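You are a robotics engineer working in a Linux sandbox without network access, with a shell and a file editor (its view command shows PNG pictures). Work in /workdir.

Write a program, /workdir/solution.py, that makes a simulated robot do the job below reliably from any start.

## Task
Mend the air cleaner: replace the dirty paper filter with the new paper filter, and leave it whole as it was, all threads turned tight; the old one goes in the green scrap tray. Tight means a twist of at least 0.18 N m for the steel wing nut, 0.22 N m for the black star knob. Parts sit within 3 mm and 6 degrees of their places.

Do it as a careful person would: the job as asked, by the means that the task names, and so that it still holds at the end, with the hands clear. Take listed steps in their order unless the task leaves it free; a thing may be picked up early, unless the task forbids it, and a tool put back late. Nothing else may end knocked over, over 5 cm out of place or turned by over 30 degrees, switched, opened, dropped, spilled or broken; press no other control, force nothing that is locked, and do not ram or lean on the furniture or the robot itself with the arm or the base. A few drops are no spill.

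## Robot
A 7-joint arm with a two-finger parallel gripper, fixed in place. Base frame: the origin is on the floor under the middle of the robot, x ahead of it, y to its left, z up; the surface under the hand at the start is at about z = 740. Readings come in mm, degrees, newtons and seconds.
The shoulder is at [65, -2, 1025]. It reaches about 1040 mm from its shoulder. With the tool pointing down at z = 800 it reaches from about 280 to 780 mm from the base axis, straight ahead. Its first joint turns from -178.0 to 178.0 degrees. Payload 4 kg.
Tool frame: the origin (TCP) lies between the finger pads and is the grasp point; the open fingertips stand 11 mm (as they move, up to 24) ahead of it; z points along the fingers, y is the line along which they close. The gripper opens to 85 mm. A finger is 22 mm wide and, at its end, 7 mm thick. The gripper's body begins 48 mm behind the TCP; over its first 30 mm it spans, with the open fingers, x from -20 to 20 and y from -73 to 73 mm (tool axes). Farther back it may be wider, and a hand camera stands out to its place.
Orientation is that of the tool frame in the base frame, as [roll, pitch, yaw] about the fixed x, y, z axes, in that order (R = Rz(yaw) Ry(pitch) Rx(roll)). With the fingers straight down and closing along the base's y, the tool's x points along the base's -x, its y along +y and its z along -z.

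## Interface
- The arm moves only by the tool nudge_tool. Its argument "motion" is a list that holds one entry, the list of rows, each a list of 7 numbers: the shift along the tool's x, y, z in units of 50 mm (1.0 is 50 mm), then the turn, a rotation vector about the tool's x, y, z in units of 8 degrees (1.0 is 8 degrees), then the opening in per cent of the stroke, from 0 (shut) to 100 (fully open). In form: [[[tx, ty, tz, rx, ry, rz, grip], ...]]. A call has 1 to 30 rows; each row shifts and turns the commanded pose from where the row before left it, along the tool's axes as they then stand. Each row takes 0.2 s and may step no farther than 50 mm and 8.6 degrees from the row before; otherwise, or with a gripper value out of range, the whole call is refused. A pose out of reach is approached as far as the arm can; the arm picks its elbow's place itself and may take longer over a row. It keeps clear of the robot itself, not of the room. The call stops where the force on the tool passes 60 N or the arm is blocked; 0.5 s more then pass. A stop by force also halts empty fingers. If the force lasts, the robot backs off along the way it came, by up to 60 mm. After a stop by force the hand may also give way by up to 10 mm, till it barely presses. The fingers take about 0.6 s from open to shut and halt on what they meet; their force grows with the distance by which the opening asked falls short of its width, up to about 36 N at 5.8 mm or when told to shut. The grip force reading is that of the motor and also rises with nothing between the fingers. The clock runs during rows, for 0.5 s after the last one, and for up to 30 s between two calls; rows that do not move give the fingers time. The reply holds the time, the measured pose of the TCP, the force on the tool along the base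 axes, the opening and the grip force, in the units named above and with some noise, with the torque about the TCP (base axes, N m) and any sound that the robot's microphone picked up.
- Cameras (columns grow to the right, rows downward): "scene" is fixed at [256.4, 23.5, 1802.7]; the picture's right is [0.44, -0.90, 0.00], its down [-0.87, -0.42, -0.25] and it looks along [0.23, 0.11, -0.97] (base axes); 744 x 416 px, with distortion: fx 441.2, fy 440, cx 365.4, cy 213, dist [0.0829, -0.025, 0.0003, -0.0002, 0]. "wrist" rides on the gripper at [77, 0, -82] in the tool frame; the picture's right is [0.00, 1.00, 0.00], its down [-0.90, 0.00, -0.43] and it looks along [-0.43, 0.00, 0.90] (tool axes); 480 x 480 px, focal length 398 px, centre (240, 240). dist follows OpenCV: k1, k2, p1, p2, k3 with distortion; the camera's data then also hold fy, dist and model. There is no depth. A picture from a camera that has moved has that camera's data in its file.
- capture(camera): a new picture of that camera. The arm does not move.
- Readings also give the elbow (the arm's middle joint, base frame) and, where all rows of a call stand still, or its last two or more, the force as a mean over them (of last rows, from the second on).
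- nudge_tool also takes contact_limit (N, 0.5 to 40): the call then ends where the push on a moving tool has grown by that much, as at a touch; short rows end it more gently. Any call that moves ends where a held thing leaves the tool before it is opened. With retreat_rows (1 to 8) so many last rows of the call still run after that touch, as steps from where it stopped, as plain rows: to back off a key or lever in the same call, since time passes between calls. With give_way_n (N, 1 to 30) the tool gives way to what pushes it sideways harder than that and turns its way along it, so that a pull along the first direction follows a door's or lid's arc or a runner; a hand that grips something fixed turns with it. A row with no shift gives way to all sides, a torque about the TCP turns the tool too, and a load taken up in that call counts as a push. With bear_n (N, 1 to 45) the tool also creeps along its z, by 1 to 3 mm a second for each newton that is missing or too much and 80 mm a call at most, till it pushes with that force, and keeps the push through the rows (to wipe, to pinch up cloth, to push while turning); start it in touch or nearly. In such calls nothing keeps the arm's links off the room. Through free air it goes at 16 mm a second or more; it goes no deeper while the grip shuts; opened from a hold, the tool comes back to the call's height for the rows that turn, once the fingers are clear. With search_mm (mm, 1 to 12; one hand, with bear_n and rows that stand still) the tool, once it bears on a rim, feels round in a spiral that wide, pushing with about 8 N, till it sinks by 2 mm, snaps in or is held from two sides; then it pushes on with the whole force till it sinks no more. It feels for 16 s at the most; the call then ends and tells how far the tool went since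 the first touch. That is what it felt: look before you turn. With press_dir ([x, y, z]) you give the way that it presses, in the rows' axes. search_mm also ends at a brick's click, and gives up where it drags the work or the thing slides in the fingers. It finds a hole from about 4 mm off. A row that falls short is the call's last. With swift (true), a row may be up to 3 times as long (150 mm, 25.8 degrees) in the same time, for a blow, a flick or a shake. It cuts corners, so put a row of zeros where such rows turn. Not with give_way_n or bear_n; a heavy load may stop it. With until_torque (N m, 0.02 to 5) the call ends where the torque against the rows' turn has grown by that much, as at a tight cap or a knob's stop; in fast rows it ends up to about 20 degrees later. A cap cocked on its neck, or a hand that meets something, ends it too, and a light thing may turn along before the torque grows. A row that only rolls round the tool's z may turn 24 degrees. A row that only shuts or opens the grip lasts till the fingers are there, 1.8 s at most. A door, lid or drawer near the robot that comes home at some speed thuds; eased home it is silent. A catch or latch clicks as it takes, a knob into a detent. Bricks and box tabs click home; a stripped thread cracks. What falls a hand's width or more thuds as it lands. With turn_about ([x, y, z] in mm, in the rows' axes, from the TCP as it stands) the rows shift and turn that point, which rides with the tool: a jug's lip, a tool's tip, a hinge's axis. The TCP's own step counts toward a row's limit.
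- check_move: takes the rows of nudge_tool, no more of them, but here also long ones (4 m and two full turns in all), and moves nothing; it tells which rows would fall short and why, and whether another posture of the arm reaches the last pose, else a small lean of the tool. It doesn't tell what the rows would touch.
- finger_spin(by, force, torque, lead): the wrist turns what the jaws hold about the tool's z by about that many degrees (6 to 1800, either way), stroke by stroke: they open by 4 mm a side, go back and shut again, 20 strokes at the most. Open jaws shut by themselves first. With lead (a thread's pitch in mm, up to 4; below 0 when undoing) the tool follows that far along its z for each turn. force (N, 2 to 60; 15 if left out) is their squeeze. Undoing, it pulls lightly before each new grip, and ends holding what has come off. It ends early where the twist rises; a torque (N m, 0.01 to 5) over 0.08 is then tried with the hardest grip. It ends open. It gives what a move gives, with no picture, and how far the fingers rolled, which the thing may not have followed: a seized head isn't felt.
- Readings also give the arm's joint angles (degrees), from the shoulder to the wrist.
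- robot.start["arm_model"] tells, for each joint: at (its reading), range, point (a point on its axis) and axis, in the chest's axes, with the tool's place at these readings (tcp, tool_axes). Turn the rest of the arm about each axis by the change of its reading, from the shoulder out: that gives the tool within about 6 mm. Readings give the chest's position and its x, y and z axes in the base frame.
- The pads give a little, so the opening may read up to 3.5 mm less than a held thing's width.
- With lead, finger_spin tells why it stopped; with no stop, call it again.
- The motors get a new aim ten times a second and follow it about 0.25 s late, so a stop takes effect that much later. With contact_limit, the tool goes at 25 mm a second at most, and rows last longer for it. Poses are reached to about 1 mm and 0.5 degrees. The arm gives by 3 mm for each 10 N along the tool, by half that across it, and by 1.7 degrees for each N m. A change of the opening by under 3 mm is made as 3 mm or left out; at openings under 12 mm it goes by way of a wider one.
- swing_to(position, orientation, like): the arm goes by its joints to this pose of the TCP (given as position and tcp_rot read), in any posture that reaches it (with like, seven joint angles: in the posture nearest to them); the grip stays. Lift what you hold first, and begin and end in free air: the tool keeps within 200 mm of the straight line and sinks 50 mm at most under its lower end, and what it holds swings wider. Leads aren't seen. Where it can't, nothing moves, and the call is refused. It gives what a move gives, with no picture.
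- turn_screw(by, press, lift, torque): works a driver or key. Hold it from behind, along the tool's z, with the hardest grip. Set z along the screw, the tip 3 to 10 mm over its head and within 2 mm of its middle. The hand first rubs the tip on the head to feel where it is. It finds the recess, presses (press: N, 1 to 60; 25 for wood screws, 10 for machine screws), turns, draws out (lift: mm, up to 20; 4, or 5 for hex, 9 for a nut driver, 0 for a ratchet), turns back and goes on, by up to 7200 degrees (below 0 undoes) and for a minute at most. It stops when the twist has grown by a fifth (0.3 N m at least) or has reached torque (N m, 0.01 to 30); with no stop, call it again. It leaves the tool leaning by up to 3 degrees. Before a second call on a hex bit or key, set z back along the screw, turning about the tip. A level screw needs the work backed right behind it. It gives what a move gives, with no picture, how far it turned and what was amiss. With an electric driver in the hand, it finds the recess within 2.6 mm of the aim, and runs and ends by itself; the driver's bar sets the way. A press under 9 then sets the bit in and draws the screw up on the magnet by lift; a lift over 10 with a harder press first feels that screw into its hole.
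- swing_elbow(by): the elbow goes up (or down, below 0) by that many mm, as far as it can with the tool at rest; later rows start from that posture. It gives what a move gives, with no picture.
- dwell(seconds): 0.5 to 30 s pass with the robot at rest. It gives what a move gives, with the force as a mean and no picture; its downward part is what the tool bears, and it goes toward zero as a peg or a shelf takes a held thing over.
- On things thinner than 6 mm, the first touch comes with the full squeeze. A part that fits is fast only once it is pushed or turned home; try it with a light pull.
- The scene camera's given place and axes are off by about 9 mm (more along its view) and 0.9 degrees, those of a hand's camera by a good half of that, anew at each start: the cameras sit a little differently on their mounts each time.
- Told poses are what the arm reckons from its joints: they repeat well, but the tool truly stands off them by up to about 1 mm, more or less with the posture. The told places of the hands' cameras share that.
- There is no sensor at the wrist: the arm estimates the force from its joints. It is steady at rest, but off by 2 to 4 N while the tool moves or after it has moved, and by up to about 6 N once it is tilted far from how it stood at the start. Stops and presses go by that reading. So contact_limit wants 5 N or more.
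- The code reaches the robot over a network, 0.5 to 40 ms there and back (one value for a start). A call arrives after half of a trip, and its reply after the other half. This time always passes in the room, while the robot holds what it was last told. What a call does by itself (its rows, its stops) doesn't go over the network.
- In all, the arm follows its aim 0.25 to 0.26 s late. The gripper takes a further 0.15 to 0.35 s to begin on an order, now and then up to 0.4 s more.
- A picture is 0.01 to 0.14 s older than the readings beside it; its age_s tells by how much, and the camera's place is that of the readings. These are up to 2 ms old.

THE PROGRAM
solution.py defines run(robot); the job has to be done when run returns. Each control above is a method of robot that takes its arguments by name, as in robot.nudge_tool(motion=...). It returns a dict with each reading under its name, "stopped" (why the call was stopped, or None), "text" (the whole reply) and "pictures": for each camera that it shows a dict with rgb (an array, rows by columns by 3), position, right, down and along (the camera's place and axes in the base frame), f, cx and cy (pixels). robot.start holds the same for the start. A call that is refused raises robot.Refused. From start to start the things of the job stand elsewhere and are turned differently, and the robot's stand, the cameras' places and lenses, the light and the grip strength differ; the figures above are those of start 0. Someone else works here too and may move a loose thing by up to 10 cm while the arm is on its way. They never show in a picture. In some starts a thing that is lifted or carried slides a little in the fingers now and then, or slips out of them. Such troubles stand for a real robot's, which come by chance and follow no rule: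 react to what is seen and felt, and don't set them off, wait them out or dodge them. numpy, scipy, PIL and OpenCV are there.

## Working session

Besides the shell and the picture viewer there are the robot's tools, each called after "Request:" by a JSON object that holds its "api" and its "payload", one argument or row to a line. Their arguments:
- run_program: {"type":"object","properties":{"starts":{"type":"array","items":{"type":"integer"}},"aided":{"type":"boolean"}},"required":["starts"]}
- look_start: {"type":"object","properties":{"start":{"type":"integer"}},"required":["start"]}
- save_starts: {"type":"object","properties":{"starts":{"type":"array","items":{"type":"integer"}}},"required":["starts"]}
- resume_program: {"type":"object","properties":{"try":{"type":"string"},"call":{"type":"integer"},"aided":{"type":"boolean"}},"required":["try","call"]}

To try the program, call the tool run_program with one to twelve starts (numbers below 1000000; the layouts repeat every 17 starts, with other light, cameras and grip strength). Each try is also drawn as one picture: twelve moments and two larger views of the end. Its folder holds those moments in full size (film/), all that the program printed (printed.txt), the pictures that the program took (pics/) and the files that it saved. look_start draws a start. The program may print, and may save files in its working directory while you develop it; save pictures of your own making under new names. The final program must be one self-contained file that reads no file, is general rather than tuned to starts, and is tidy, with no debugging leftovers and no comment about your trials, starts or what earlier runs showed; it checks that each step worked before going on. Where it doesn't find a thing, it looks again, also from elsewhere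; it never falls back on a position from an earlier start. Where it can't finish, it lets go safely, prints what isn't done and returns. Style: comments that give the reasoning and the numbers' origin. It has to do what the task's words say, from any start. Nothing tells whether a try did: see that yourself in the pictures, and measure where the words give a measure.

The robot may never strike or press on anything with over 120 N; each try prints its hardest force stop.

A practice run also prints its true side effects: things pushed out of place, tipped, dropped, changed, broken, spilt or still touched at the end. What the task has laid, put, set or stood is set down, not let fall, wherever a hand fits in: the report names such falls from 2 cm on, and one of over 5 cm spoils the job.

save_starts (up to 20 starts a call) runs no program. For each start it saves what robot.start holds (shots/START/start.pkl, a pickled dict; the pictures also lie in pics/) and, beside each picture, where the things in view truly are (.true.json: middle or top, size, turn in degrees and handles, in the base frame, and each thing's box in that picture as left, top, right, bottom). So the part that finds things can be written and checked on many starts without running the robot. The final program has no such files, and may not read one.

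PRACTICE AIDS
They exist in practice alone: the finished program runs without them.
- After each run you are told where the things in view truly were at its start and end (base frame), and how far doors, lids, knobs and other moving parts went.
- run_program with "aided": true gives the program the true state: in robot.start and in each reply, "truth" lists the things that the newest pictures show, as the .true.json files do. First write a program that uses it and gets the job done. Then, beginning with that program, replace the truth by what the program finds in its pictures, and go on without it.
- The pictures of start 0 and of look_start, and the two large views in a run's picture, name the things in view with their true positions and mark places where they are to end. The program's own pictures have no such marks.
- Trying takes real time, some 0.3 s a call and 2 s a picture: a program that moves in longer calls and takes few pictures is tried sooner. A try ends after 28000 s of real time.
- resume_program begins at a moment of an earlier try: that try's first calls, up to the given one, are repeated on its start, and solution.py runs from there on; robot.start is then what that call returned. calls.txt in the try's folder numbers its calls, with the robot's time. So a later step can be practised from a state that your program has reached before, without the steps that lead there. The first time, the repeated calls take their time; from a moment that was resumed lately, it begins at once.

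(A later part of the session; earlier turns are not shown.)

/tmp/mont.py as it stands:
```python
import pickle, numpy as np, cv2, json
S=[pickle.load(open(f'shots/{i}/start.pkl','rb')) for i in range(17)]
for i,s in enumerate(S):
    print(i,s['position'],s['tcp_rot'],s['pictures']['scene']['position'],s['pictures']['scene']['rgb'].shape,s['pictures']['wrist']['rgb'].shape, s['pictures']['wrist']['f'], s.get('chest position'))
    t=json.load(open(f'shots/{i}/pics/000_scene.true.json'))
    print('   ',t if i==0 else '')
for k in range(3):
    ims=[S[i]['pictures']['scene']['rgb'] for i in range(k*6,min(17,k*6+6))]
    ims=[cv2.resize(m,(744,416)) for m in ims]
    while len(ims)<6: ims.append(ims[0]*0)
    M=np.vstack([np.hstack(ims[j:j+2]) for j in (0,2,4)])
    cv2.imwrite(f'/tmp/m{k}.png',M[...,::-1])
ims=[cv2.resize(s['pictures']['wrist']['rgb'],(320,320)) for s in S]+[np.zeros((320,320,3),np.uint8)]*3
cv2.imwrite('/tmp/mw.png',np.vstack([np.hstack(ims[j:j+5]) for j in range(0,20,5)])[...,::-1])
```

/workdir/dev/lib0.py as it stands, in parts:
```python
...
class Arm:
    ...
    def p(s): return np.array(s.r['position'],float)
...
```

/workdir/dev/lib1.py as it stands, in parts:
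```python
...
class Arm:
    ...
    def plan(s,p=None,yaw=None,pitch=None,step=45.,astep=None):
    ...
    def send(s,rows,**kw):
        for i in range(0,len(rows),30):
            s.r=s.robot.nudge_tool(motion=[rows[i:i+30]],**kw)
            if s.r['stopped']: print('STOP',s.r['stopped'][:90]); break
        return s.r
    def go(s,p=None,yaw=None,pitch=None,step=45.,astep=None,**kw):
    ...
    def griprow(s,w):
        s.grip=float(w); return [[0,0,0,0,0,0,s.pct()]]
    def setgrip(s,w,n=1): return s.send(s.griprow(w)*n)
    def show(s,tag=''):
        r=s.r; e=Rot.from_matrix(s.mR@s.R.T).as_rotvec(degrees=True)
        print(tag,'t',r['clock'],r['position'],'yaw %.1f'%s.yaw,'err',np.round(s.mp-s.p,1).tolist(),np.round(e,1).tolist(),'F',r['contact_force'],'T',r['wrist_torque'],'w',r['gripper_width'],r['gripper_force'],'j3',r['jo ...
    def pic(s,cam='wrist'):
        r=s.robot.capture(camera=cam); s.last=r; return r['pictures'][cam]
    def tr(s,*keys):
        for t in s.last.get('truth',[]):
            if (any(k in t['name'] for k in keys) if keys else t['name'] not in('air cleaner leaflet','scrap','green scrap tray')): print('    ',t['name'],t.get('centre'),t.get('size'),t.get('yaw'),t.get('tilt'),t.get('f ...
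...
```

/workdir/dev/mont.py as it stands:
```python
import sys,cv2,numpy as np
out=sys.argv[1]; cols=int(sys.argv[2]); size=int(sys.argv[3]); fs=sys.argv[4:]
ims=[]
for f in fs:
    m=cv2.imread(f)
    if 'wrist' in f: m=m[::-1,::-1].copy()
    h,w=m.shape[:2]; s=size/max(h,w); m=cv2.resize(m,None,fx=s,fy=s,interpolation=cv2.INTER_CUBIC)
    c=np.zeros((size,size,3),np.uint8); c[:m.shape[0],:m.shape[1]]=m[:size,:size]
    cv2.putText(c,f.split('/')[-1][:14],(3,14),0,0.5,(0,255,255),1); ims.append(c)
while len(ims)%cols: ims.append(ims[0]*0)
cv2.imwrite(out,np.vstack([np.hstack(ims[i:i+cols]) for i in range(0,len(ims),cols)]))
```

View /tmp/a.png

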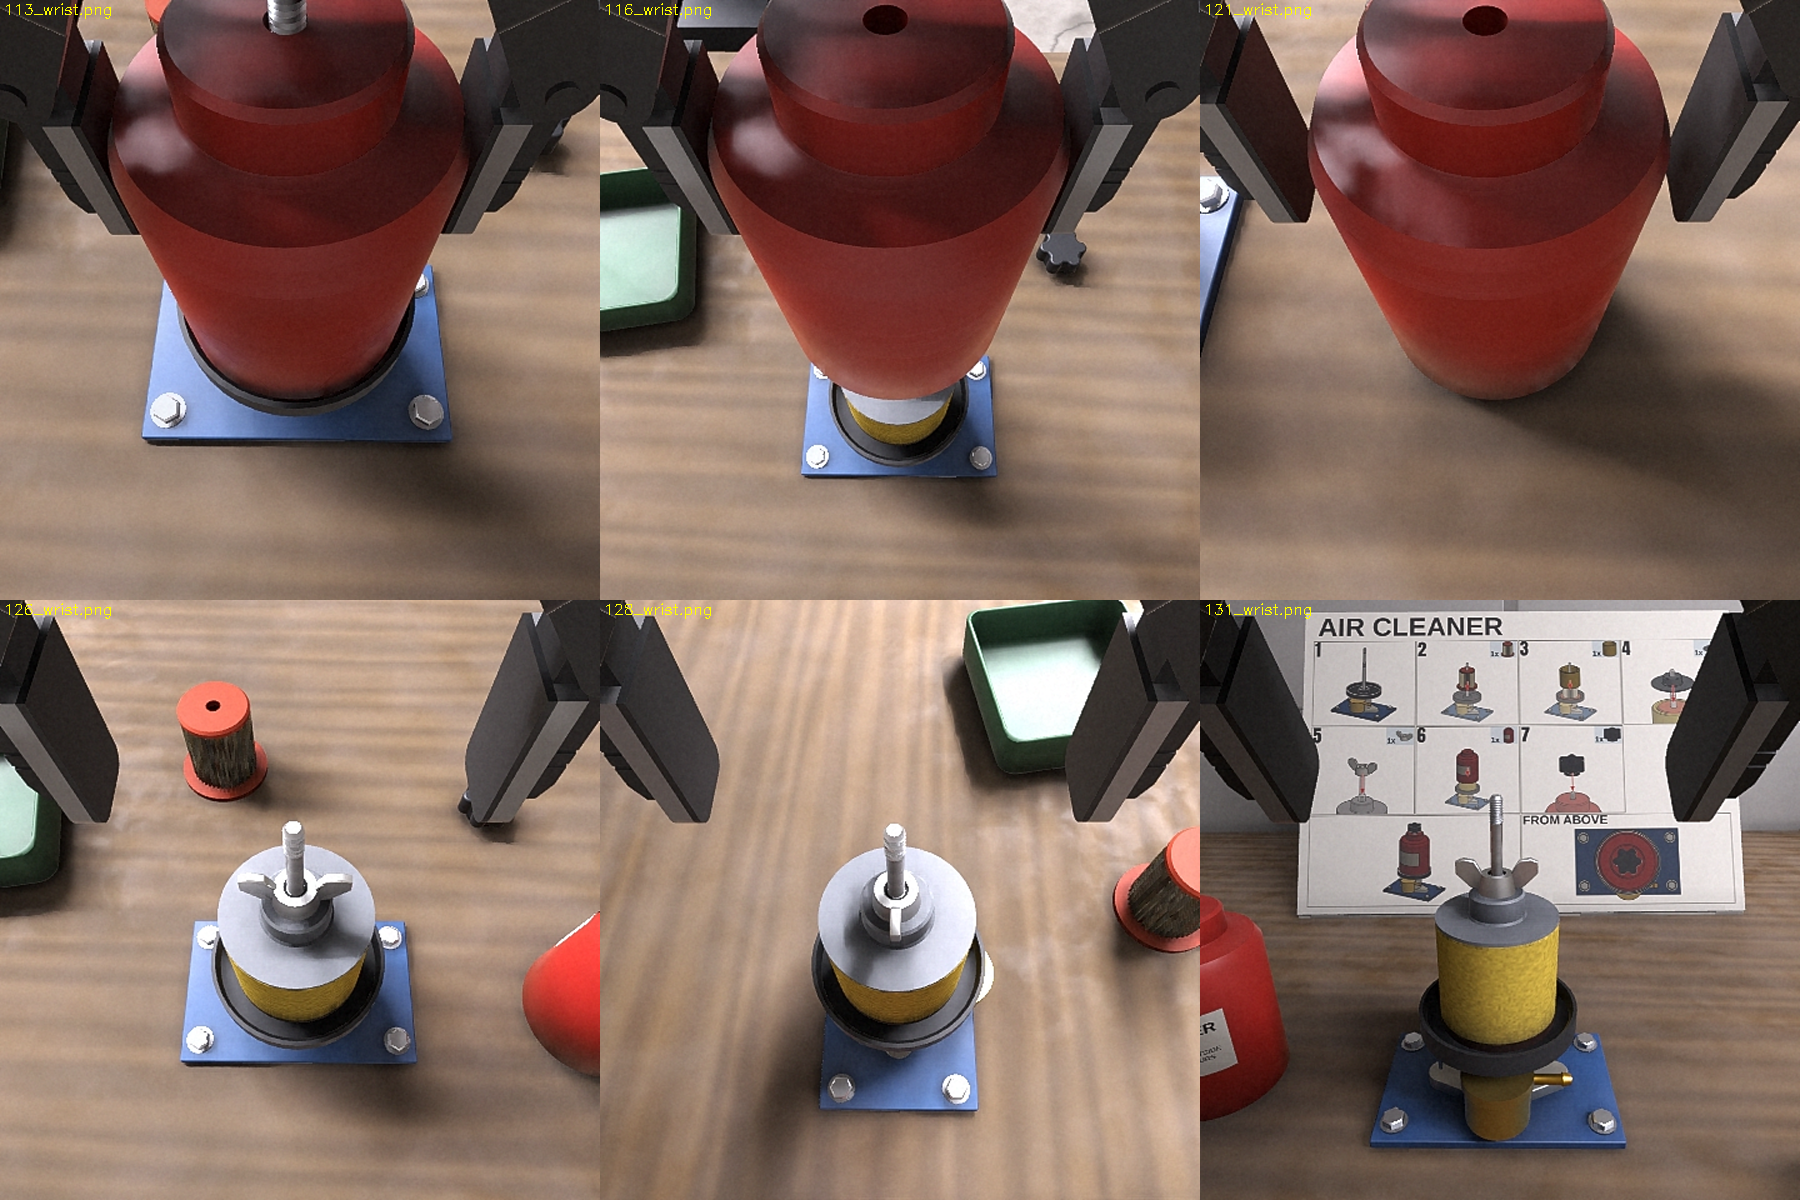

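```bash
cd /workdir; cat > dev/zoom.py <<'E'
import sys,cv2,numpy as np
# out scale (file x0 y0 x1 y1)*  in upright picture coordinates
out=sys.argv[1]; s=float(sys.argv[2]); a=sys.argv[3:]; ims=[]
for i in range(0,len(a),5):
    m=cv2.imread(a[i])
    if 'wrist' in a[i]: m=m[::-1,::-1]
    x0,y0,x1,y1=map(int,a[i+1:i+5]); ims.append(cv2.resize(m[y0:y1,x0:x1],None,fx=s,fy=s,interpolation=cv2.INTER_CUBIC))
h=max(m.shape[0] for m in ims)
cv2.imwrite(out,np.hstack([np.pad(m,((0,h-m.shape[0]),(0,4),(0,0))) for m in ims]))
E
d=runs/006_start0/pics; python3 dev/zoom.py /tmp/a.png 5 $d/131_wrist.png 180 145 300 300 $d/126_wrist.png 175 165 295 320
```

```text
(no output)
```

View /tmp/a.png

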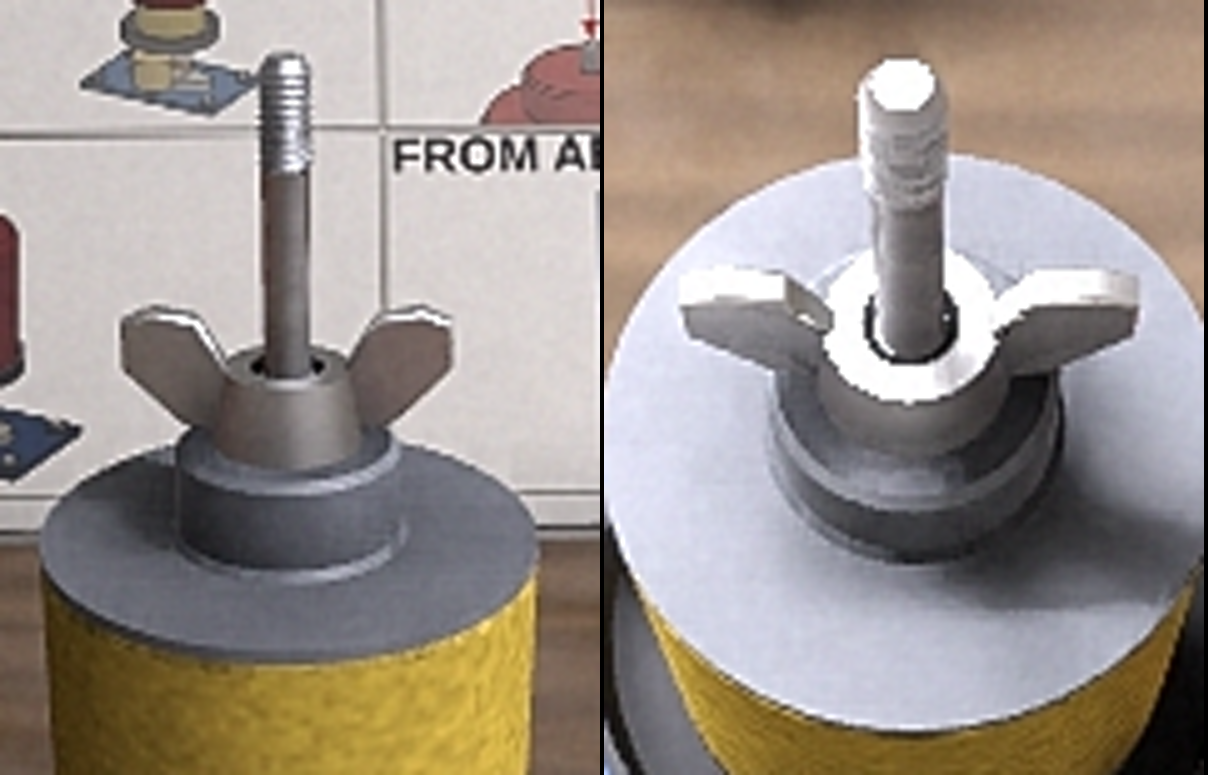

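```bash
cd /workdir; cat dev/lib1.py > solution.py; cat >> solution.py <<'E'
def run(robot):
    a=Arm(robot); a.show()
    a.grip=50
    a.go([550,210,930],-180); a.z(885,step=15); a.show(); a.pic()
    for i in range(20):
        y0=a.yaw
        a.setgrip(0); a.show('grip')
        if i==0: a.pic()
        a.go(yaw=-90,astep=13); a.show('turned')
        z=a.p[2]+1.25*(a.yaw-y0)/360
        a.z(z+5,step=1.5,contact_limit=7); a.show('pull')
        if not a.r['stopped']: break
        a.z(z)
        a.send(a.griprow(48)+a.plan(yaw=-270,astep=13))
        if i%3==0: a.pic(); a.tr('nut')
    a.pic(); a.tr('nut')
    a.z(945,step=10); a.pic(); a.tr('nut')
    a.go([380,280,945],-90); a.z(780); a.show(); a.pic(); a.tr('nut')
    a.z(755,step=1.5,contact_limit=6); a.show('down')
    a.setgrip(50); a.pic(); a.tr('nut'); a.z(820); a.pic(); a.tr('nut'); a.z(940)
    a.go([550,210,940],-180); a.pic()
    a.grip=40; a.z(873.5,step=15); a.setgrip(0); a.show('retainer'); a.pic()
    a.z(945,step=10); a.pic(); a.tr('retainer')
    a.go([450,430,945]); a.z(780); a.z(755,step=1.5,contact_limit=6); a.show('down')
    a.setgrip(50); a.pic(); a.tr('retainer'); a.z(820); a.pic(); a.z(940)
    a.grip=75
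    a.go([550,210,940],-180); a.pic(); a.tr()
E
```

```text
(no output)
```

Request:
{"api": "resume_program", "payload": {
  "try": "006_start0",
  "call": 104,
  "aided": true
}}

```text
start 0: the program ran to its end; ended at 389 s after 100 calls; force stops 0; side effects: none; picture: runs/007_start0/film.png
truly, at the start (base frame, mm): new paper filter middle [392.0, 158.0, 768.0], turned 170.0 degrees; red filter cover middle [550.0, 210.0, 842.0], turned -90.0 degrees; black star knob middle [550.0, 210.0, 904.0], turned -90.0 degrees; scrap top [435.0, -13.0, 744.0], turned -80.0 degrees
truly, at the end (base frame, mm): new paper filter middle [392.0, 158.0, 768.0], turned 170.0 degrees; yellow foam sleeve middle [550.0, 210.0, 820.0], turned -90.0 degrees; grey filter retainer middle [450.0, 431.0, 746.0], turned -90.0 degrees; red filter cover middle [560.0, 369.0, 792.0], turned -90.0 degrees; steel wing nut middle [381.0, 281.0, 748.0], turned -2.0 degrees; black star knob middle [431.0, 330.0, 750.0], turned 90.0 degrees; dirty paper filter middle [550.0, 210.0, 818.0], turned -90.0 degrees; green scrap tray middle [435.0, -13.0, 757.0], turned -80.0 degrees; air cleaner leaflet middle [857.0, 192.0, 873.0], turned -89.0 degrees
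0.5 
grip t 355.7 [549.7, 210.8, 892.5] yaw -270.0 err [-0.3, 0.8, 0.3] [-0.1, -0.1, -0.2] F [0.0, 0.5, 0.4] T [-0.13, -0.15, -0.22] w 36.9 35.8 j3 -1.0 j7 -113.9 
turned t 359.0 [549.6, 209.8, 893.0] yaw -90.0 err [-0.4, -0.2, 0.8] [-0.2, -0.2, 0.1] F [-0.3, -1.9, 3.8] T [-0.12, -0.15, -0.01] w 36.9 35.9 j3 -46.1 j7 40.9 
pull t 360.3 [549.0, 210.9, 897.6] yaw -90.0 err [-1.0, 0.9, -0.2] [-0.2, -0.2, 0.0] F [-0.8, 0.7, -0.1] T [0.1, -0.23, -0.01] w 36.9 35.4 j3 -46.2 j7 41.0 
     steel wing nut [550.0, 211.0, 879.0] [37.0, 17.0, 16.0] -2.0 1 [871.0, 887.0]
     steel wing nut [550.0, 211.0, 927.0] [37.0, 17.0, 16.0] -2.0 1 [919.0, 935.0]
 t 365.0 [378.9, 280.0, 779.4] yaw -90.0 err [-1.1, 0.0, -0.6] [-0.2, -0.2, 0.0] F [-0.2, 1.5, 0.8] T [-0.25, -0.3, 0.07] w 36.9 35.9 j3 -38.4 j7 9.7 
     steel wing nut [379.0, 281.0, 761.0] [37.0, 17.0, 16.0] -2.0 1 [753.0, 769.0]
STOP stopped in row 11: the force on the tool changed by as much as was asked; the commanded po
down t 367.7 [380.0, 280.6, 766.4] yaw -90.0 err [0.0, 0.6, 0.0] [-0.2, -0.2, 0.0] F [0.5, 1.0, 1.7] T [-0.17, -0.1, -0.04] w 36.9 35.6 j3 -37.0 j7 8.8 
     steel wing nut [381.0, 281.0, 748.0] [37.0, 17.0, 16.0] -2.0 0 [740.0, 756.0]
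     steel wing nut [381.0, 281.0, 748.0] [37.0, 17.0, 16.0] -2.0 0 [740.0, 756.0]
retainer t 376.8 [549.9, 210.2, 874.4] yaw -180.0 err [-0.1, 0.2, 0.9] [-0.1, -0.1, -0.1] F [0.9, 1.1, 1.6] T [-0.13, -0.11, -0.12] w 26.5 35.8 j3 -22.9 j7 -36.8 
     grey filter retainer [550.0, 210.0, 924.0] [58.0, 58.0, 13.0] -90.0 0 [917.0, 931.0]
STOP stopped in row 9: the force on the tool changed by as much as was asked; the commanded pos
down t 384.5 [449.8, 430.4, 768.1] yaw -180.0 err [-0.2, 0.4, 0.0] [-0.2, -0.1, -0.1] F [0.0, 1.1, 2.0] T [-0.08, -0.11, 0.05] w 26.5 36.6 j3 -19.8 j7 -62.1 
     grey filter retainer [450.0, 431.0, 746.0] [58.0, 58.0, 13.0] -90.0 0 [740.0, 753.0]
     new paper filter [392.0, 158.0, 768.0] [58.0, 58.0, 56.0] 170.0 0 [740.0, 796.0]
     yellow foam sleeve [550.0, 210.0, 820.0] [58.0, 58.0, 51.0] -90.0 0 [794.0, 845.0]
     grey filter retainer [450.0, 431.0, 746.0] [58.0, 58.0, 13.0] -90.0 0 [740.0, 753.0]
     red filter cover [560.0, 369.0, 792.0] [72.0, 72.0, 104.0] -90.0 0 [740.0, 844.0]
     steel wing nut [381.0, 281.0, 748.0] [37.0, 17.0, 16.0] -2.0 0 [740.0, 756.0]
     black star knob [431.0, 330.0, 750.0] [34.0, 29.0, 20.0] 90.0 0 [740.0, 760.0]
     dirty paper filter [550.0, 210.0, 818.0] [58.0, 58.0, 56.0] -90.0 0 [790.0, 846.0]
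```

```bash
cd /workdir; d=$(ls -d runs/* | tail -1); grep -v "^STOP" $d/printed.txt | cut -c1-170 | head -48; tail -1 $d/calls.txt; python3 dev/mont.py /tmp/a.png 4 420 $(ls $d/pics/*wrist.png | tail -12)
```

```text
 t 217.5 [550.4, 209.0, 999.1] yaw -89.8 err [0.0, 0.0, 0.0] [0.0, 0.0, 0.0] F [-0.8, 0.3, 1.1] T [-0.03, -0.3, -0.07] w 85.3 0.0 j3 -53.2 j7 44.1 
 t 221.6 [549.5, 210.8, 884.1] yaw -180.0 err [-0.5, 0.8, -0.9] [-0.1, 0.2, 0.0] F [0.0, 1.4, 1.6] T [-0.19, -0.16, -0.08] w 49.9 0.0 j3 -29.3 j7 -39.8 
grip t 223.3 [549.0, 209.8, 884.8] yaw -180.0 err [-1.0, -0.2, -0.2] [-0.1, -0.1, -0.0] F [-2.4, 0.1, 1.5] T [-0.16, -0.1, -0.02] w 36.9 35.9 j3 -29.3 j7 -39.9 
turned t 225.2 [549.6, 210.2, 885.1] yaw -90.0 err [-0.4, 0.2, 0.1] [-0.1, -0.2, -0.1] F [-0.3, 0.7, 1.0] T [-0.19, -0.25, 0.08] w 36.9 35.3 j3 -51.4 j7 37.4 
pull t 226.7 [549.6, 210.2, 885.1] yaw -90.0 err [-0.4, 0.2, 0.0] [-0.1, -0.2, 0.0] F [-1.1, 0.8, 1.0] T [-0.14, -0.26, 0.07] w 36.9 35.7 j3 -51.3 j7 37.5 
     steel wing nut [550.0, 210.0, 867.0] [37.0, 17.0, 16.0] -3.0 0 [859.0, 875.0]
grip t 233.1 [549.7, 210.3, 885.5] yaw -270.0 err [-0.3, 0.3, 0.2] [0.1, -0.1, -0.0] F [0.4, 1.5, 1.3] T [-0.27, -0.09, -0.01] w 36.9 35.3 j3 -5.3 j7 -116.0 
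turned t 236.4 [549.7, 209.8, 886.1] yaw -90.0 err [-0.3, -0.2, 0.8] [-0.2, 0.0, -0.1] F [0.8, -1.2, 3.3] T [-0.25, -0.26, -0.23] w 36.9 35.6 j3 -50.9 j7 37.7 
pull t 237.9 [549.7, 209.8, 886.2] yaw -90.0 err [-0.3, -0.2, 0.0] [-0.2, -0.0, -0.0] F [0.8, 0.5, 0.9] T [-0.23, -0.26, -0.23] w 36.9 35.2 j3 -50.8 j7 37.9 
grip t 243.7 [549.7, 210.7, 886.1] yaw -270.0 err [-0.3, 0.7, 0.2] [0.1, -0.1, -0.2] F [-0.2, 0.6, 1.5] T [-0.01, -0.27, -0.04] w 36.9 36.0 j3 -5.2 j7 -116.3 
turned t 247.0 [549.8, 209.3, 886.6] yaw -90.0 err [-0.2, -0.7, 0.7] [-0.3, 0.1, 0.2] F [-2.1, -0.9, 3.0] T [-0.22, -0.05, -0.07] w 36.9 35.8 j3 -50.8 j7 38.2 
pull t 248.4 [549.8, 209.3, 886.6] yaw -90.0 err [-0.2, -0.7, 0.0] [-0.4, 0.0, -0.1] F [-0.5, -1.3, 0.7] T [-0.28, -0.1, -0.03] w 36.9 35.4 j3 -50.6 j7 37.9 
grip t 254.5 [549.8, 210.4, 887.3] yaw -270.0 err [-0.2, 0.4, 0.7] [0.1, -0.1, -0.1] F [1.2, 0.4, 1.2] T [0.13, -0.13, -0.19] w 36.9 35.8 j3 -4.7 j7 -115.8 
turned t 257.8 [549.7, 209.5, 887.7] yaw -90.0 err [-0.3, -0.5, 1.1] [-0.3, 0.2, 0.2] F [-2.2, -0.6, 3.5] T [-0.28, -0.13, -0.04] w 36.9 35.7 j3 -50.8 j7 38.4 
pull t 259.3 [549.7, 209.5, 887.7] yaw -90.0 err [-0.3, -0.5, 0.0] [-0.3, 0.1, -0.1] F [-0.2, 0.5, -0.6] T [-0.32, -0.14, 0.0] w 36.9 35.7 j3 -50.6 j7 38.2 
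     steel wing nut [550.0, 210.0, 869.0] [37.0, 17.0, 16.0] 177.0 0 [861.0, 877.0]
grip t 265.6 [549.7, 210.3, 888.1] yaw -270.0 err [-0.3, 0.3, 0.9] [0.0, -0.2, -0.0] F [0.4, 1.0, 3.7] T [0.0, 0.13, 0.07] w 36.9 35.6 j3 -4.5 j7 -115.8 
turned t 268.9 [549.8, 209.8, 888.7] yaw -90.0 err [-0.2, -0.2, 1.5] [-0.1, 0.0, -0.0] F [0.5, -0.6, 4.0] T [-0.01, 0.04, 0.01] w 36.9 36.3 j3 -50.6 j7 38.3 
pull t 270.5 [549.8, 209.8, 888.7] yaw -90.0 err [-0.2, -0.2, 0.0] [-0.1, 0.0, -0.1] F [0.9, -0.2, 0.7] T [-0.02, 0.01, 0.05] w 36.9 35.5 j3 -50.5 j7 38.3 
grip t 276.7 [549.6, 210.3, 888.1] yaw -270.0 err [-0.4, 0.3, 0.3] [0.0, -0.2, -0.0] F [0.7, 0.7, 1.1] T [-0.13, 0.05, -0.08] w 36.9 35.7 j3 -5.6 j7 -116.3 
turned t 280.1 [549.7, 209.5, 888.8] yaw -90.0 err [-0.3, -0.5, 1.0] [-0.2, -0.0, 0.2] F [-0.9, -0.5, 3.2] T [-0.16, -0.17, -0.13] w 36.9 35.7 j3 -50.1 j7 38.7 
pull t 281.5 [549.7, 209.5, 888.8] yaw -90.0 err [-0.3, -0.5, 0.0] [-0.2, 0.0, -0.1] F [1.2, 0.9, 0.0] T [-0.21, -0.16, -0.08] w 36.9 35.5 j3 -49.9 j7 38.6 
grip t 287.6 [549.4, 210.1, 889.0] yaw -270.0 err [-0.6, 0.1, 0.6] [-0.0, 0.0, 0.1] F [1.0, 0.3, 1.4] T [0.0, 0.05, -0.07] w 36.9 35.9 j3 -4.4 j7 -115.5 
turned t 290.9 [549.7, 209.7, 889.4] yaw -90.0 err [-0.3, -0.3, 1.0] [0.0, -0.1, 0.1] F [1.3, -1.6, 2.7] T [0.06, 0.02, -0.02] w 36.9 35.5 j3 -50.0 j7 38.8 
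pull t 292.5 [549.7, 209.7, 889.4] yaw -90.0 err [-0.3, -0.3, 0.0] [0.0, -0.1, 0.1] F [1.4, 0.0, -0.1] T [0.04, 0.0, 0.02] w 36.9 35.5 j3 -49.9 j7 38.9 
     steel wing nut [550.0, 210.0, 871.0] [37.0, 17.0, 16.0] -3.0 0 [863.0, 879.0]
grip t 298.8 [549.5, 210.9, 889.8] yaw -270.0 err [-0.5, 0.9, 0.7] [0.1, -0.1, -0.2] F [0.4, 0.1, 0.8] T [0.01, -0.03, 0.07] w 36.9 35.8 j3 -4.8 j7 -115.9 
turned t 302.2 [549.7, 209.0, 890.2] yaw -90.0 err [-0.3, -1.0, 1.1] [-0.2, -0.0, 0.3] F [-2.3, -0.5, 3.1] T [-0.05, -0.2, -0.17] w 36.9 35.6 j3 -49.1 j7 39.5 
pull t 303.7 [549.7, 209.0, 890.2] yaw -90.0 err [-0.3, -1.0, 0.0] [-0.3, -0.1, 0.1] F [-0.5, -1.0, -1.3] T [-0.16, -0.22, -0.15] w 36.9 35.4 j3 -48.9 j7 39.3 
grip t 310.6 [549.5, 210.8, 890.1] yaw -270.0 err [-0.5, 0.8, 0.4] [0.2, -0.2, 0.1] F [-0.3, 1.0, 1.5] T [-0.09, -0.16, -0.1] w 36.9 35.7 j3 -3.7 j7 -115.0 
turned t 313.9 [549.7, 209.1, 890.7] yaw -90.0 err [-0.3, -0.9, 1.0] [-0.3, -0.1, 0.4] F [-2.4, -1.5, 2.4] T [-0.34, -0.15, 0.18] w 36.9 35.7 j3 -47.9 j7 40.2 
pull t 315.4 [549.7, 209.2, 890.8] yaw -90.0 err [-0.3, -0.8, 0.0] [-0.4, -0.1, 0.1] F [-0.9, -1.0, 0.6] T [-0.39, -0.1, 0.22] w 36.9 36.2 j3 -48.9 j7 39.2 
grip t 321.7 [549.7, 210.5, 890.8] yaw -270.0 err [-0.3, 0.5, 0.5] [-0.1, -0.1, -0.1] F [-0.6, 1.0, 3.4] T [-0.24, -0.12, -0.06] w 36.9 35.4 j3 -3.6 j7 -115.4 
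turned t 325.0 [549.8, 209.5, 891.6] yaw -90.0 err [-0.2, -0.5, 1.3] [-0.2, 0.1, -0.1] F [-0.4, -0.7, 4.2] T [-0.16, 0.03, -0.07] w 36.9 35.6 j3 -49.0 j7 39.4 
pull t 326.6 [549.8, 209.5, 891.6] yaw -90.0 err [-0.2, -0.5, 0.0] [-0.2, 0.1, -0.2] F [1.0, 0.2, -0.1] T [-0.19, 0.05, -0.04] w 36.9 36.2 j3 -48.9 j7 39.3 
     steel wing nut [550.0, 210.0, 873.0] [37.0, 17.0, 16.0] 178.0 0 [865.0, 881.0]
grip t 333.2 [549.7, 210.1, 891.0] yaw -270.0 err [-0.3, 0.1, 0.1] [0.0, -0.1, -0.0] F [0.7, 1.6, 1.3] T [0.05, -0.04, 0.01] w 36.9 35.6 j3 -3.6 j7 -115.2 
turned t 336.6 [549.7, 209.6, 891.9] yaw -90.0 err [-0.3, -0.4, 1.0] [-0.1, -0.0, 0.1] F [0.0, -0.6, 3.1] T [-0.2, -0.09, 0.06] w 36.9 36.2 j3 -48.0 j7 40.1 
pull t 338.1 [549.7, 209.6, 891.9] yaw -90.0 err [-0.3, -0.4, 0.0] [-0.1, 0.1, 0.2] F [0.1, 1.1, 0.6] T [-0.19, -0.16, 0.08] w 36.9 35.7 j3 -47.9 j7 40.2 
grip t 344.6 [549.6, 210.5, 892.1] yaw -270.0 err [-0.4, 0.5, 0.5] [-0.0, -0.2, -0.2] F [-0.9, -0.2, 3.0] T [0.03, -0.11, -0.03] w 36.9 35.6 j3 -2.1 j7 -114.6 
turned t 347.9 [549.5, 209.4, 892.8] yaw -90.0 err [-0.5, -0.6, 1.2] [-0.2, -0.0, -0.0] F [-1.4, -1.1, 3.9] T [-0.21, -0.05, -0.02] w 36.9 35.4 j3 -47.1 j7 40.6 
pull t 349.4 [549.5, 209.4, 892.8] yaw -90.0 err [-0.5, -0.6, 0.0] [-0.2, 0.0, -0.1] F [0.7, 0.5, -0.1] T [-0.21, -0.1, 0.02] w 36.9 36.3 j3 -46.9 j7 40.5 
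grip t 355.7 [549.7, 210.8, 892.5] yaw -270.0 err [-0.3, 0.8, 0.3] [-0.1, -0.1, -0.2] F [0.0, 0.5, 0.4] T [-0.13, -0.15, -0.22] w 36.9 35.8 j3 -1.0 j7 -113.9 
turned t 359.0 [549.6, 209.8, 893.0] yaw -90.0 err [-0.4, -0.2, 0.8] [-0.2, -0.2, 0.1] F [-0.3, -1.9, 3.8] T [-0.12, -0.15, -0.01] w 36.9 35.9 j3 -46.1 j7 40.9 
pull t 360.3 [549.0, 210.9, 897.6] yaw -90.0 err [-1.0, 0.9, -0.2] [-0.2, -0.2, 0.0] F [-0.8, 0.7, -0.1] T [0.1, -0.23, -0.01] w 36.9 35.4 j3 -46.2 j7 41.0 
     steel wing nut [550.0, 211.0, 879.0] [37.0, 17.0, 16.0] -2.0 1 [871.0, 887.0]
     steel wing nut [550.0, 211.0, 927.0] [37.0, 17.0, 16.0] -2.0 1 [919.0, 935.0]
 t 365.0 [378.9, 280.0, 779.4] yaw -90.0 err [-1.1, 0.0, -0.6] [-0.2, -0.2, 0.0] F [-0.2, 1.5, 0.8] T [-0.25, -0.3, 0.07] w 36.9 35.9 j3 -38.4 j7 9.7 
204 389.4 s capture
```

View /tmp/a.png

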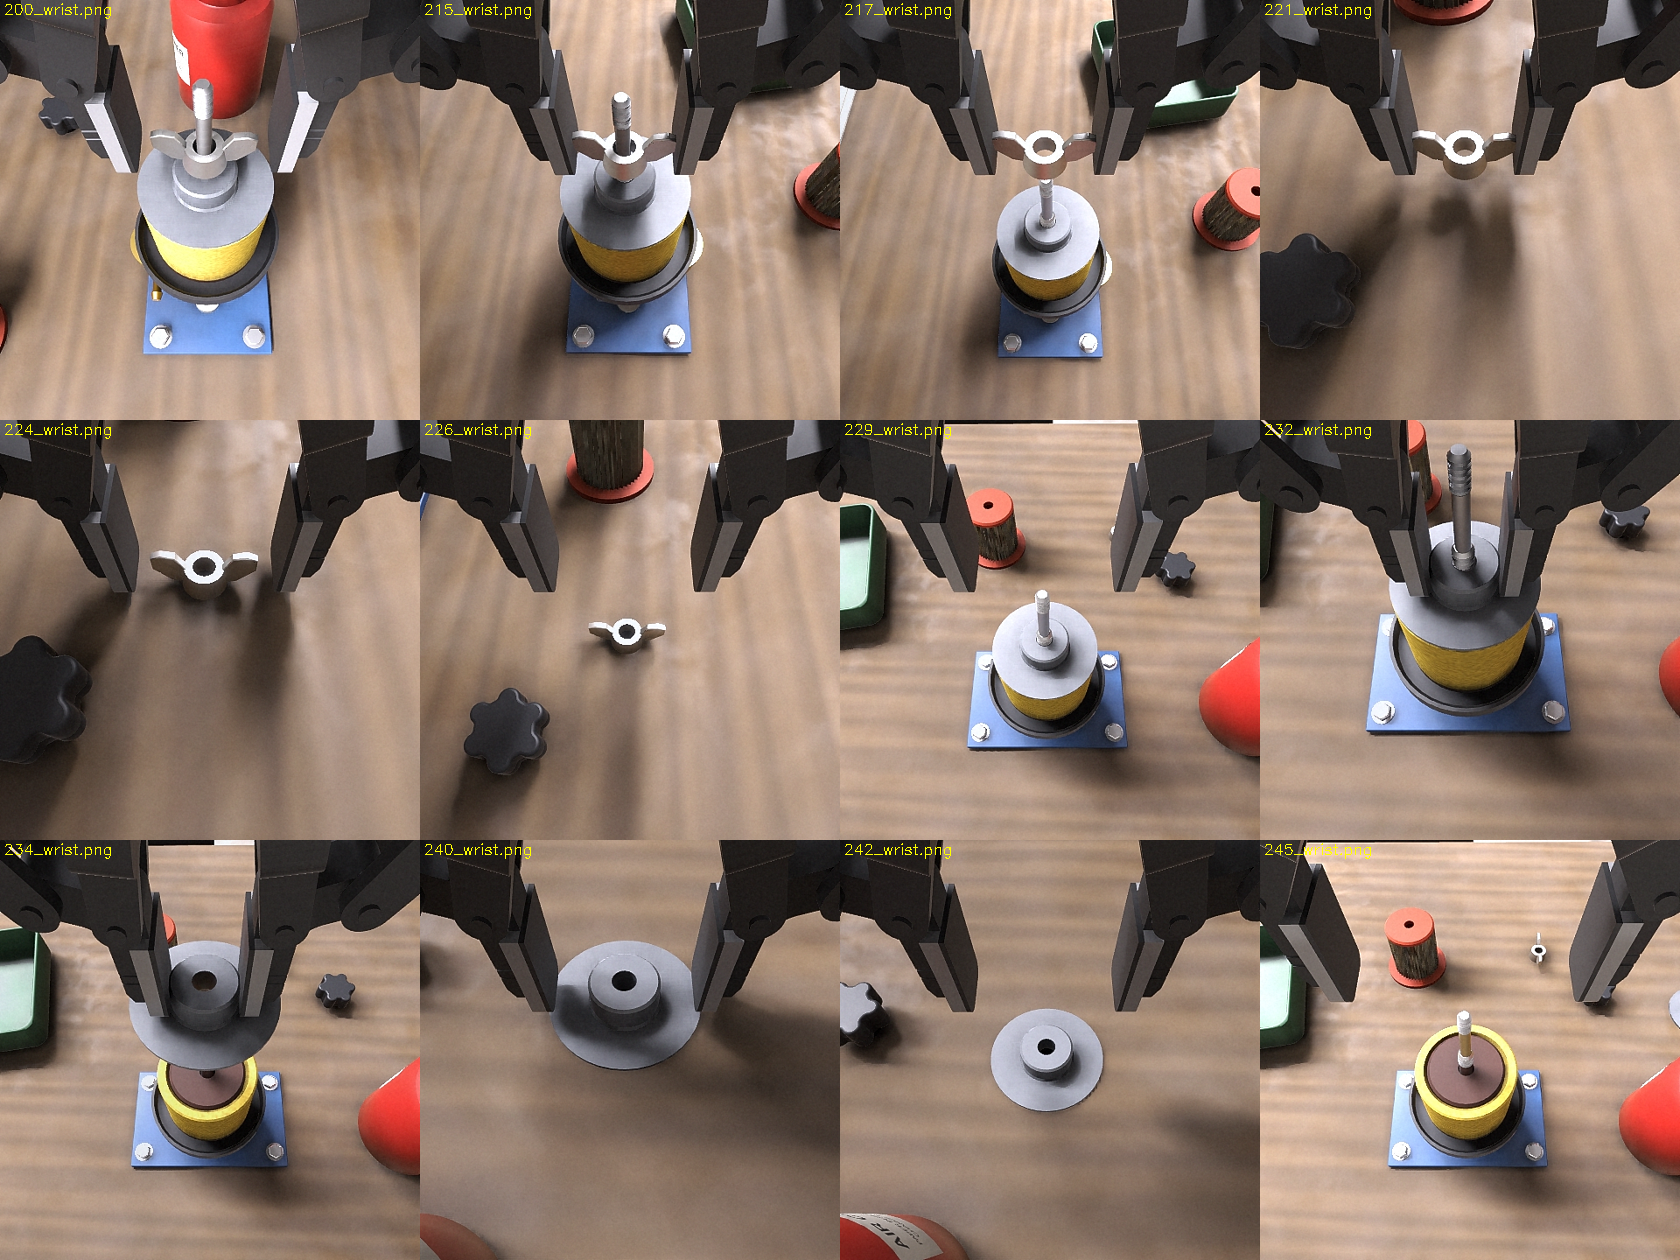

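```bash
cd /workdir; cat dev/lib1.py > solution.py; cat >> solution.py <<'E'
def run(robot):
    a=Arm(robot); a.show()
    a.go([550,210,940],-180)
    a.setgrip(0); a.z(930); a.z(915,step=1,contact_limit=6); a.show('stud top'); a.z(940)
    a.setgrip(70); a.z(870,step=15); a.z(845,step=1.5,contact_limit=6); a.show('palm')
    a.z(a.p[2]+2); a.pic()
    for w in (60,57,54):
        a.setgrip(w); a.show('w%d'%w); a.pic(); a.tr('foam','dirty')
    a.z(a.p[2]+20,step=4); a.show(); a.pic(); a.tr('foam','dirty')
    a.z(975,step=10); a.show(); a.pic(); a.tr('foam','dirty')
    a.go([340,390,975]); a.z(820); a.pic(); a.z(790,step=1.5,contact_limit=6); a.show('down')
    a.setgrip(75); a.pic(); a.tr('foam','dirty'); a.z(870); a.pic(); a.z(940)
    a.go([550,210,940],-180); a.pic(); a.tr()
E
```

```text
(no output)
```

Request:
{"api": "resume_program", "payload": {
  "try": "007_start0",
  "call": 204,
  "aided": true
}}

```text
start 0: the program ran to its end; ended at 423 s after 31 calls; force stops 0; side effects: none; picture: runs/008_start0/film.png
truly, at the start (base frame, mm): new paper filter middle [392.0, 158.0, 768.0], turned 170.0 degrees; red filter cover middle [550.0, 210.0, 842.0], turned -90.0 degrees; black star knob middle [550.0, 210.0, 904.0], turned -90.0 degrees; scrap top [435.0, -13.0, 744.0], turned -80.0 degrees
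truly, at the end (base frame, mm): new paper filter middle [392.0, 158.0, 768.0], turned 170.0 degrees; yellow foam sleeve middle [339.0, 390.0, 766.0], turned -90.0 degrees; grey filter retainer middle [450.0, 431.0, 746.0], turned -90.0 degrees; red filter cover middle [560.0, 369.0, 792.0], turned -90.0 degrees; steel wing nut middle [381.0, 281.0, 748.0], turned -2.0 degrees; black star knob middle [431.0, 330.0, 750.0], turned 90.0 degrees; dirty paper filter middle [550.0, 210.0, 818.0], turned -90.0 degrees; green scrap tray middle [435.0, -13.0, 757.0], turned -80.0 degrees; air cleaner leaflet middle [857.0, 192.0, 873.0], turned -89.0 degrees
-0.16, -0.09, 0.1] w 60.1 0.1 j3 -20.4 j7 -35.8 
     yellow foam sleeve [550.0, 210.0, 820.0] [58.0, 58.0, 51.0] -90.0 0 [794.0, 845.0]
     dirty paper filter [550.0, 210.0, 818.0] [58.0, 58.0, 56.0] -90.0 0 [790.0, 846.0]
w57 t 404.5 [550.9, 209.7, 857.2] yaw -180.0 err [0.9, -0.3, 0.4] [-0.1, -0.0, -0.0] F [-0.5, 0.3, 1.9] T [-0.18, -0.1, 0.1] w 57.2 0.3 j3 -20.4 j7 -35.8 
     yellow foam sleeve [550.0, 210.0, 820.0] [58.0, 58.0, 51.0] -90.0 0 [794.0, 845.0]
     dirty paper filter [550.0, 210.0, 818.0] [58.0, 58.0, 56.0] -90.0 0 [790.0, 846.0]
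w54 t 406.1 [550.9, 209.8, 857.0] yaw -180.0 err [0.9, -0.2, 0.2] [-0.1, -0.1, -0.0] F [-0.6, 0.3, 3.3] T [-0.16, -0.05, -0.02] w 58.0 17.2 j3 -20.4 j7 -35.8 
     yellow foam sleeve [550.0, 210.0, 820.0] [58.0, 58.0, 51.0] -90.0 0 [794.0, 845.0]
     dirty paper filter [550.0, 210.0, 818.0] [58.0, 58.0, 56.0] -90.0 0 [790.0, 846.0]
 t 407.6 [550.2, 209.6, 876.6] yaw -180.0 err [0.2, -0.4, -0.2] [-0.1, -0.1, -0.0] F [0.3, 0.9, 0.3] T [-0.18, -0.05, 0.08] w 58.0 18.4 j3 -20.7 j7 -35.3 
     yellow foam sleeve [549.0, 210.0, 839.0] [58.0, 58.0, 51.0] -90.0 0 [813.0, 865.0]
     dirty paper filter [550.0, 210.0, 818.0] [58.0, 58.0, 56.0] -90.0 0 [790.0, 846.0]
 t 410.1 [550.7, 210.7, 974.9] yaw -180.0 err [0.7, 0.7, -0.1] [-0.1, -0.1, -0.0] F [0.2, 1.5, 1.0] T [-0.25, -0.01, 0.07] w 58.0 17.9 j3 -21.6 j7 -32.8 
     yellow foam sleeve [550.0, 211.0, 938.0] [58.0, 58.0, 51.0] -90.0 0 [912.0, 963.0]
     dirty paper filter [550.0, 210.0, 818.0] [58.0, 58.0, 56.0] -90.0 0 [790.0, 846.0]
STOP stopped in row 14: the force on the tool changed by as much as was asked; the commanded po
down t 416.7 [340.2, 389.8, 803.0] yaw -180.0 err [0.2, -0.2, 0.0] [-0.1, -0.1, -0.0] F [0.0, 0.7, 1.4] T [-0.11, -0.02, 0.06] w 58.0 18.0 j3 -19.2 j7 -70.4 
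     yellow foam sleeve [339.0, 390.0, 766.0] [58.0, 58.0, 51.0] -90.0 0 [740.0, 791.0]
     new paper filter [392.0, 158.0, 768.0] [58.0, 58.0, 56.0] 170.0 0 [740.0, 796.0]
     yellow foam sleeve [339.0, 390.0, 766.0] [58.0, 58.0, 51.0] -90.0 0 [740.0, 791.0]
     grey filter retainer [450.0, 431.0, 746.0] [58.0, 58.0, 13.0] -90.0 0 [740.0, 753.0]
     red filter cover [560.0, 369.0, 792.0] [72.0, 72.0, 104.0] -90.0 0 [740.0, 844.0]
     steel wing nut [381.0, 281.0, 748.0] [37.0, 17.0, 16.0] -2.0 0 [740.0, 756.0]
     black star knob [431.0, 330.0, 750.0] [34.0, 29.0, 20.0] 90.0 0 [740.0, 760.0]
     dirty paper filter [550.0, 210.0, 818.0] [58.0, 58.0, 56.0] -90.0 0 [790.0, 846.0]
```

```bash
cd /workdir; d=$(ls -d runs/* | tail -1); grep -v "^STOP" $d/printed.txt | cut -c1-170 | head -14; tail -1 $d/calls.txt; python3 dev/mont.py /tmp/a.png 4 420 $(ls $d/pics/*wrist.png | tail -10)
```

```text
 t 389.4 [549.3, 210.5, 940.5] yaw -180.0 err [0.0, 0.0, 0.0] [0.0, 0.0, 0.0] F [-0.2, 1.7, 1.5] T [-0.31, -0.36, 0.07] w 75.1 0.1 j3 -23.1 j7 -34.3 
stud top t 394.5 [550.7, 210.4, 926.7] yaw -180.0 err [0.7, 0.4, 0.0] [-0.1, -0.1, -0.1] F [-0.4, 0.9, 1.6] T [-0.05, -0.16, 0.09] w 0.0 29.0 j3 -22.6 j7 -34.6 
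palm t 401.4 [550.5, 209.5, 854.8] yaw -180.0 err [0.5, -0.5, 0.0] [-0.1, -0.0, -0.0] F [-0.8, 0.1, 2.4] T [-0.31, -0.17, -0.05] w 69.9 0.1 j3 -20.4 j7 -35.9 
w60 t 403.3 [550.9, 209.7, 857.0] yaw -180.0 err [0.9, -0.3, 0.2] [-0.1, -0.0, -0.0] F [-0.6, 0.3, 1.6] T [-0.16, -0.09, 0.1] w 60.1 0.1 j3 -20.4 j7 -35.8 
     yellow foam sleeve [550.0, 210.0, 820.0] [58.0, 58.0, 51.0] -90.0 0 [794.0, 845.0]
     dirty paper filter [550.0, 210.0, 818.0] [58.0, 58.0, 56.0] -90.0 0 [790.0, 846.0]
w57 t 404.5 [550.9, 209.7, 857.2] yaw -180.0 err [0.9, -0.3, 0.4] [-0.1, -0.0, -0.0] F [-0.5, 0.3, 1.9] T [-0.18, -0.1, 0.1] w 57.2 0.3 j3 -20.4 j7 -35.8 
     yellow foam sleeve [550.0, 210.0, 820.0] [58.0, 58.0, 51.0] -90.0 0 [794.0, 845.0]
     dirty paper filter [550.0, 210.0, 818.0] [58.0, 58.0, 56.0] -90.0 0 [790.0, 846.0]
w54 t 406.1 [550.9, 209.8, 857.0] yaw -180.0 err [0.9, -0.2, 0.2] [-0.1, -0.1, -0.0] F [-0.6, 0.3, 3.3] T [-0.16, -0.05, -0.02] w 58.0 17.2 j3 -20.4 j7 -35.8 
     yellow foam sleeve [550.0, 210.0, 820.0] [58.0, 58.0, 51.0] -90.0 0 [794.0, 845.0]
     dirty paper filter [550.0, 210.0, 818.0] [58.0, 58.0, 56.0] -90.0 0 [790.0, 846.0]
 t 407.6 [550.2, 209.6, 876.6] yaw -180.0 err [0.2, -0.4, -0.2] [-0.1, -0.1, -0.0] F [0.3, 0.9, 0.3] T [-0.18, -0.05, 0.08] w 58.0 18.4 j3 -20.7 j7 -35.3 
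     yellow foam sleeve [549.0, 210.0, 839.0] [58.0, 58.0, 51.0] -90.0 0 [813.0, 865.0]
235 422.5 s capture
```

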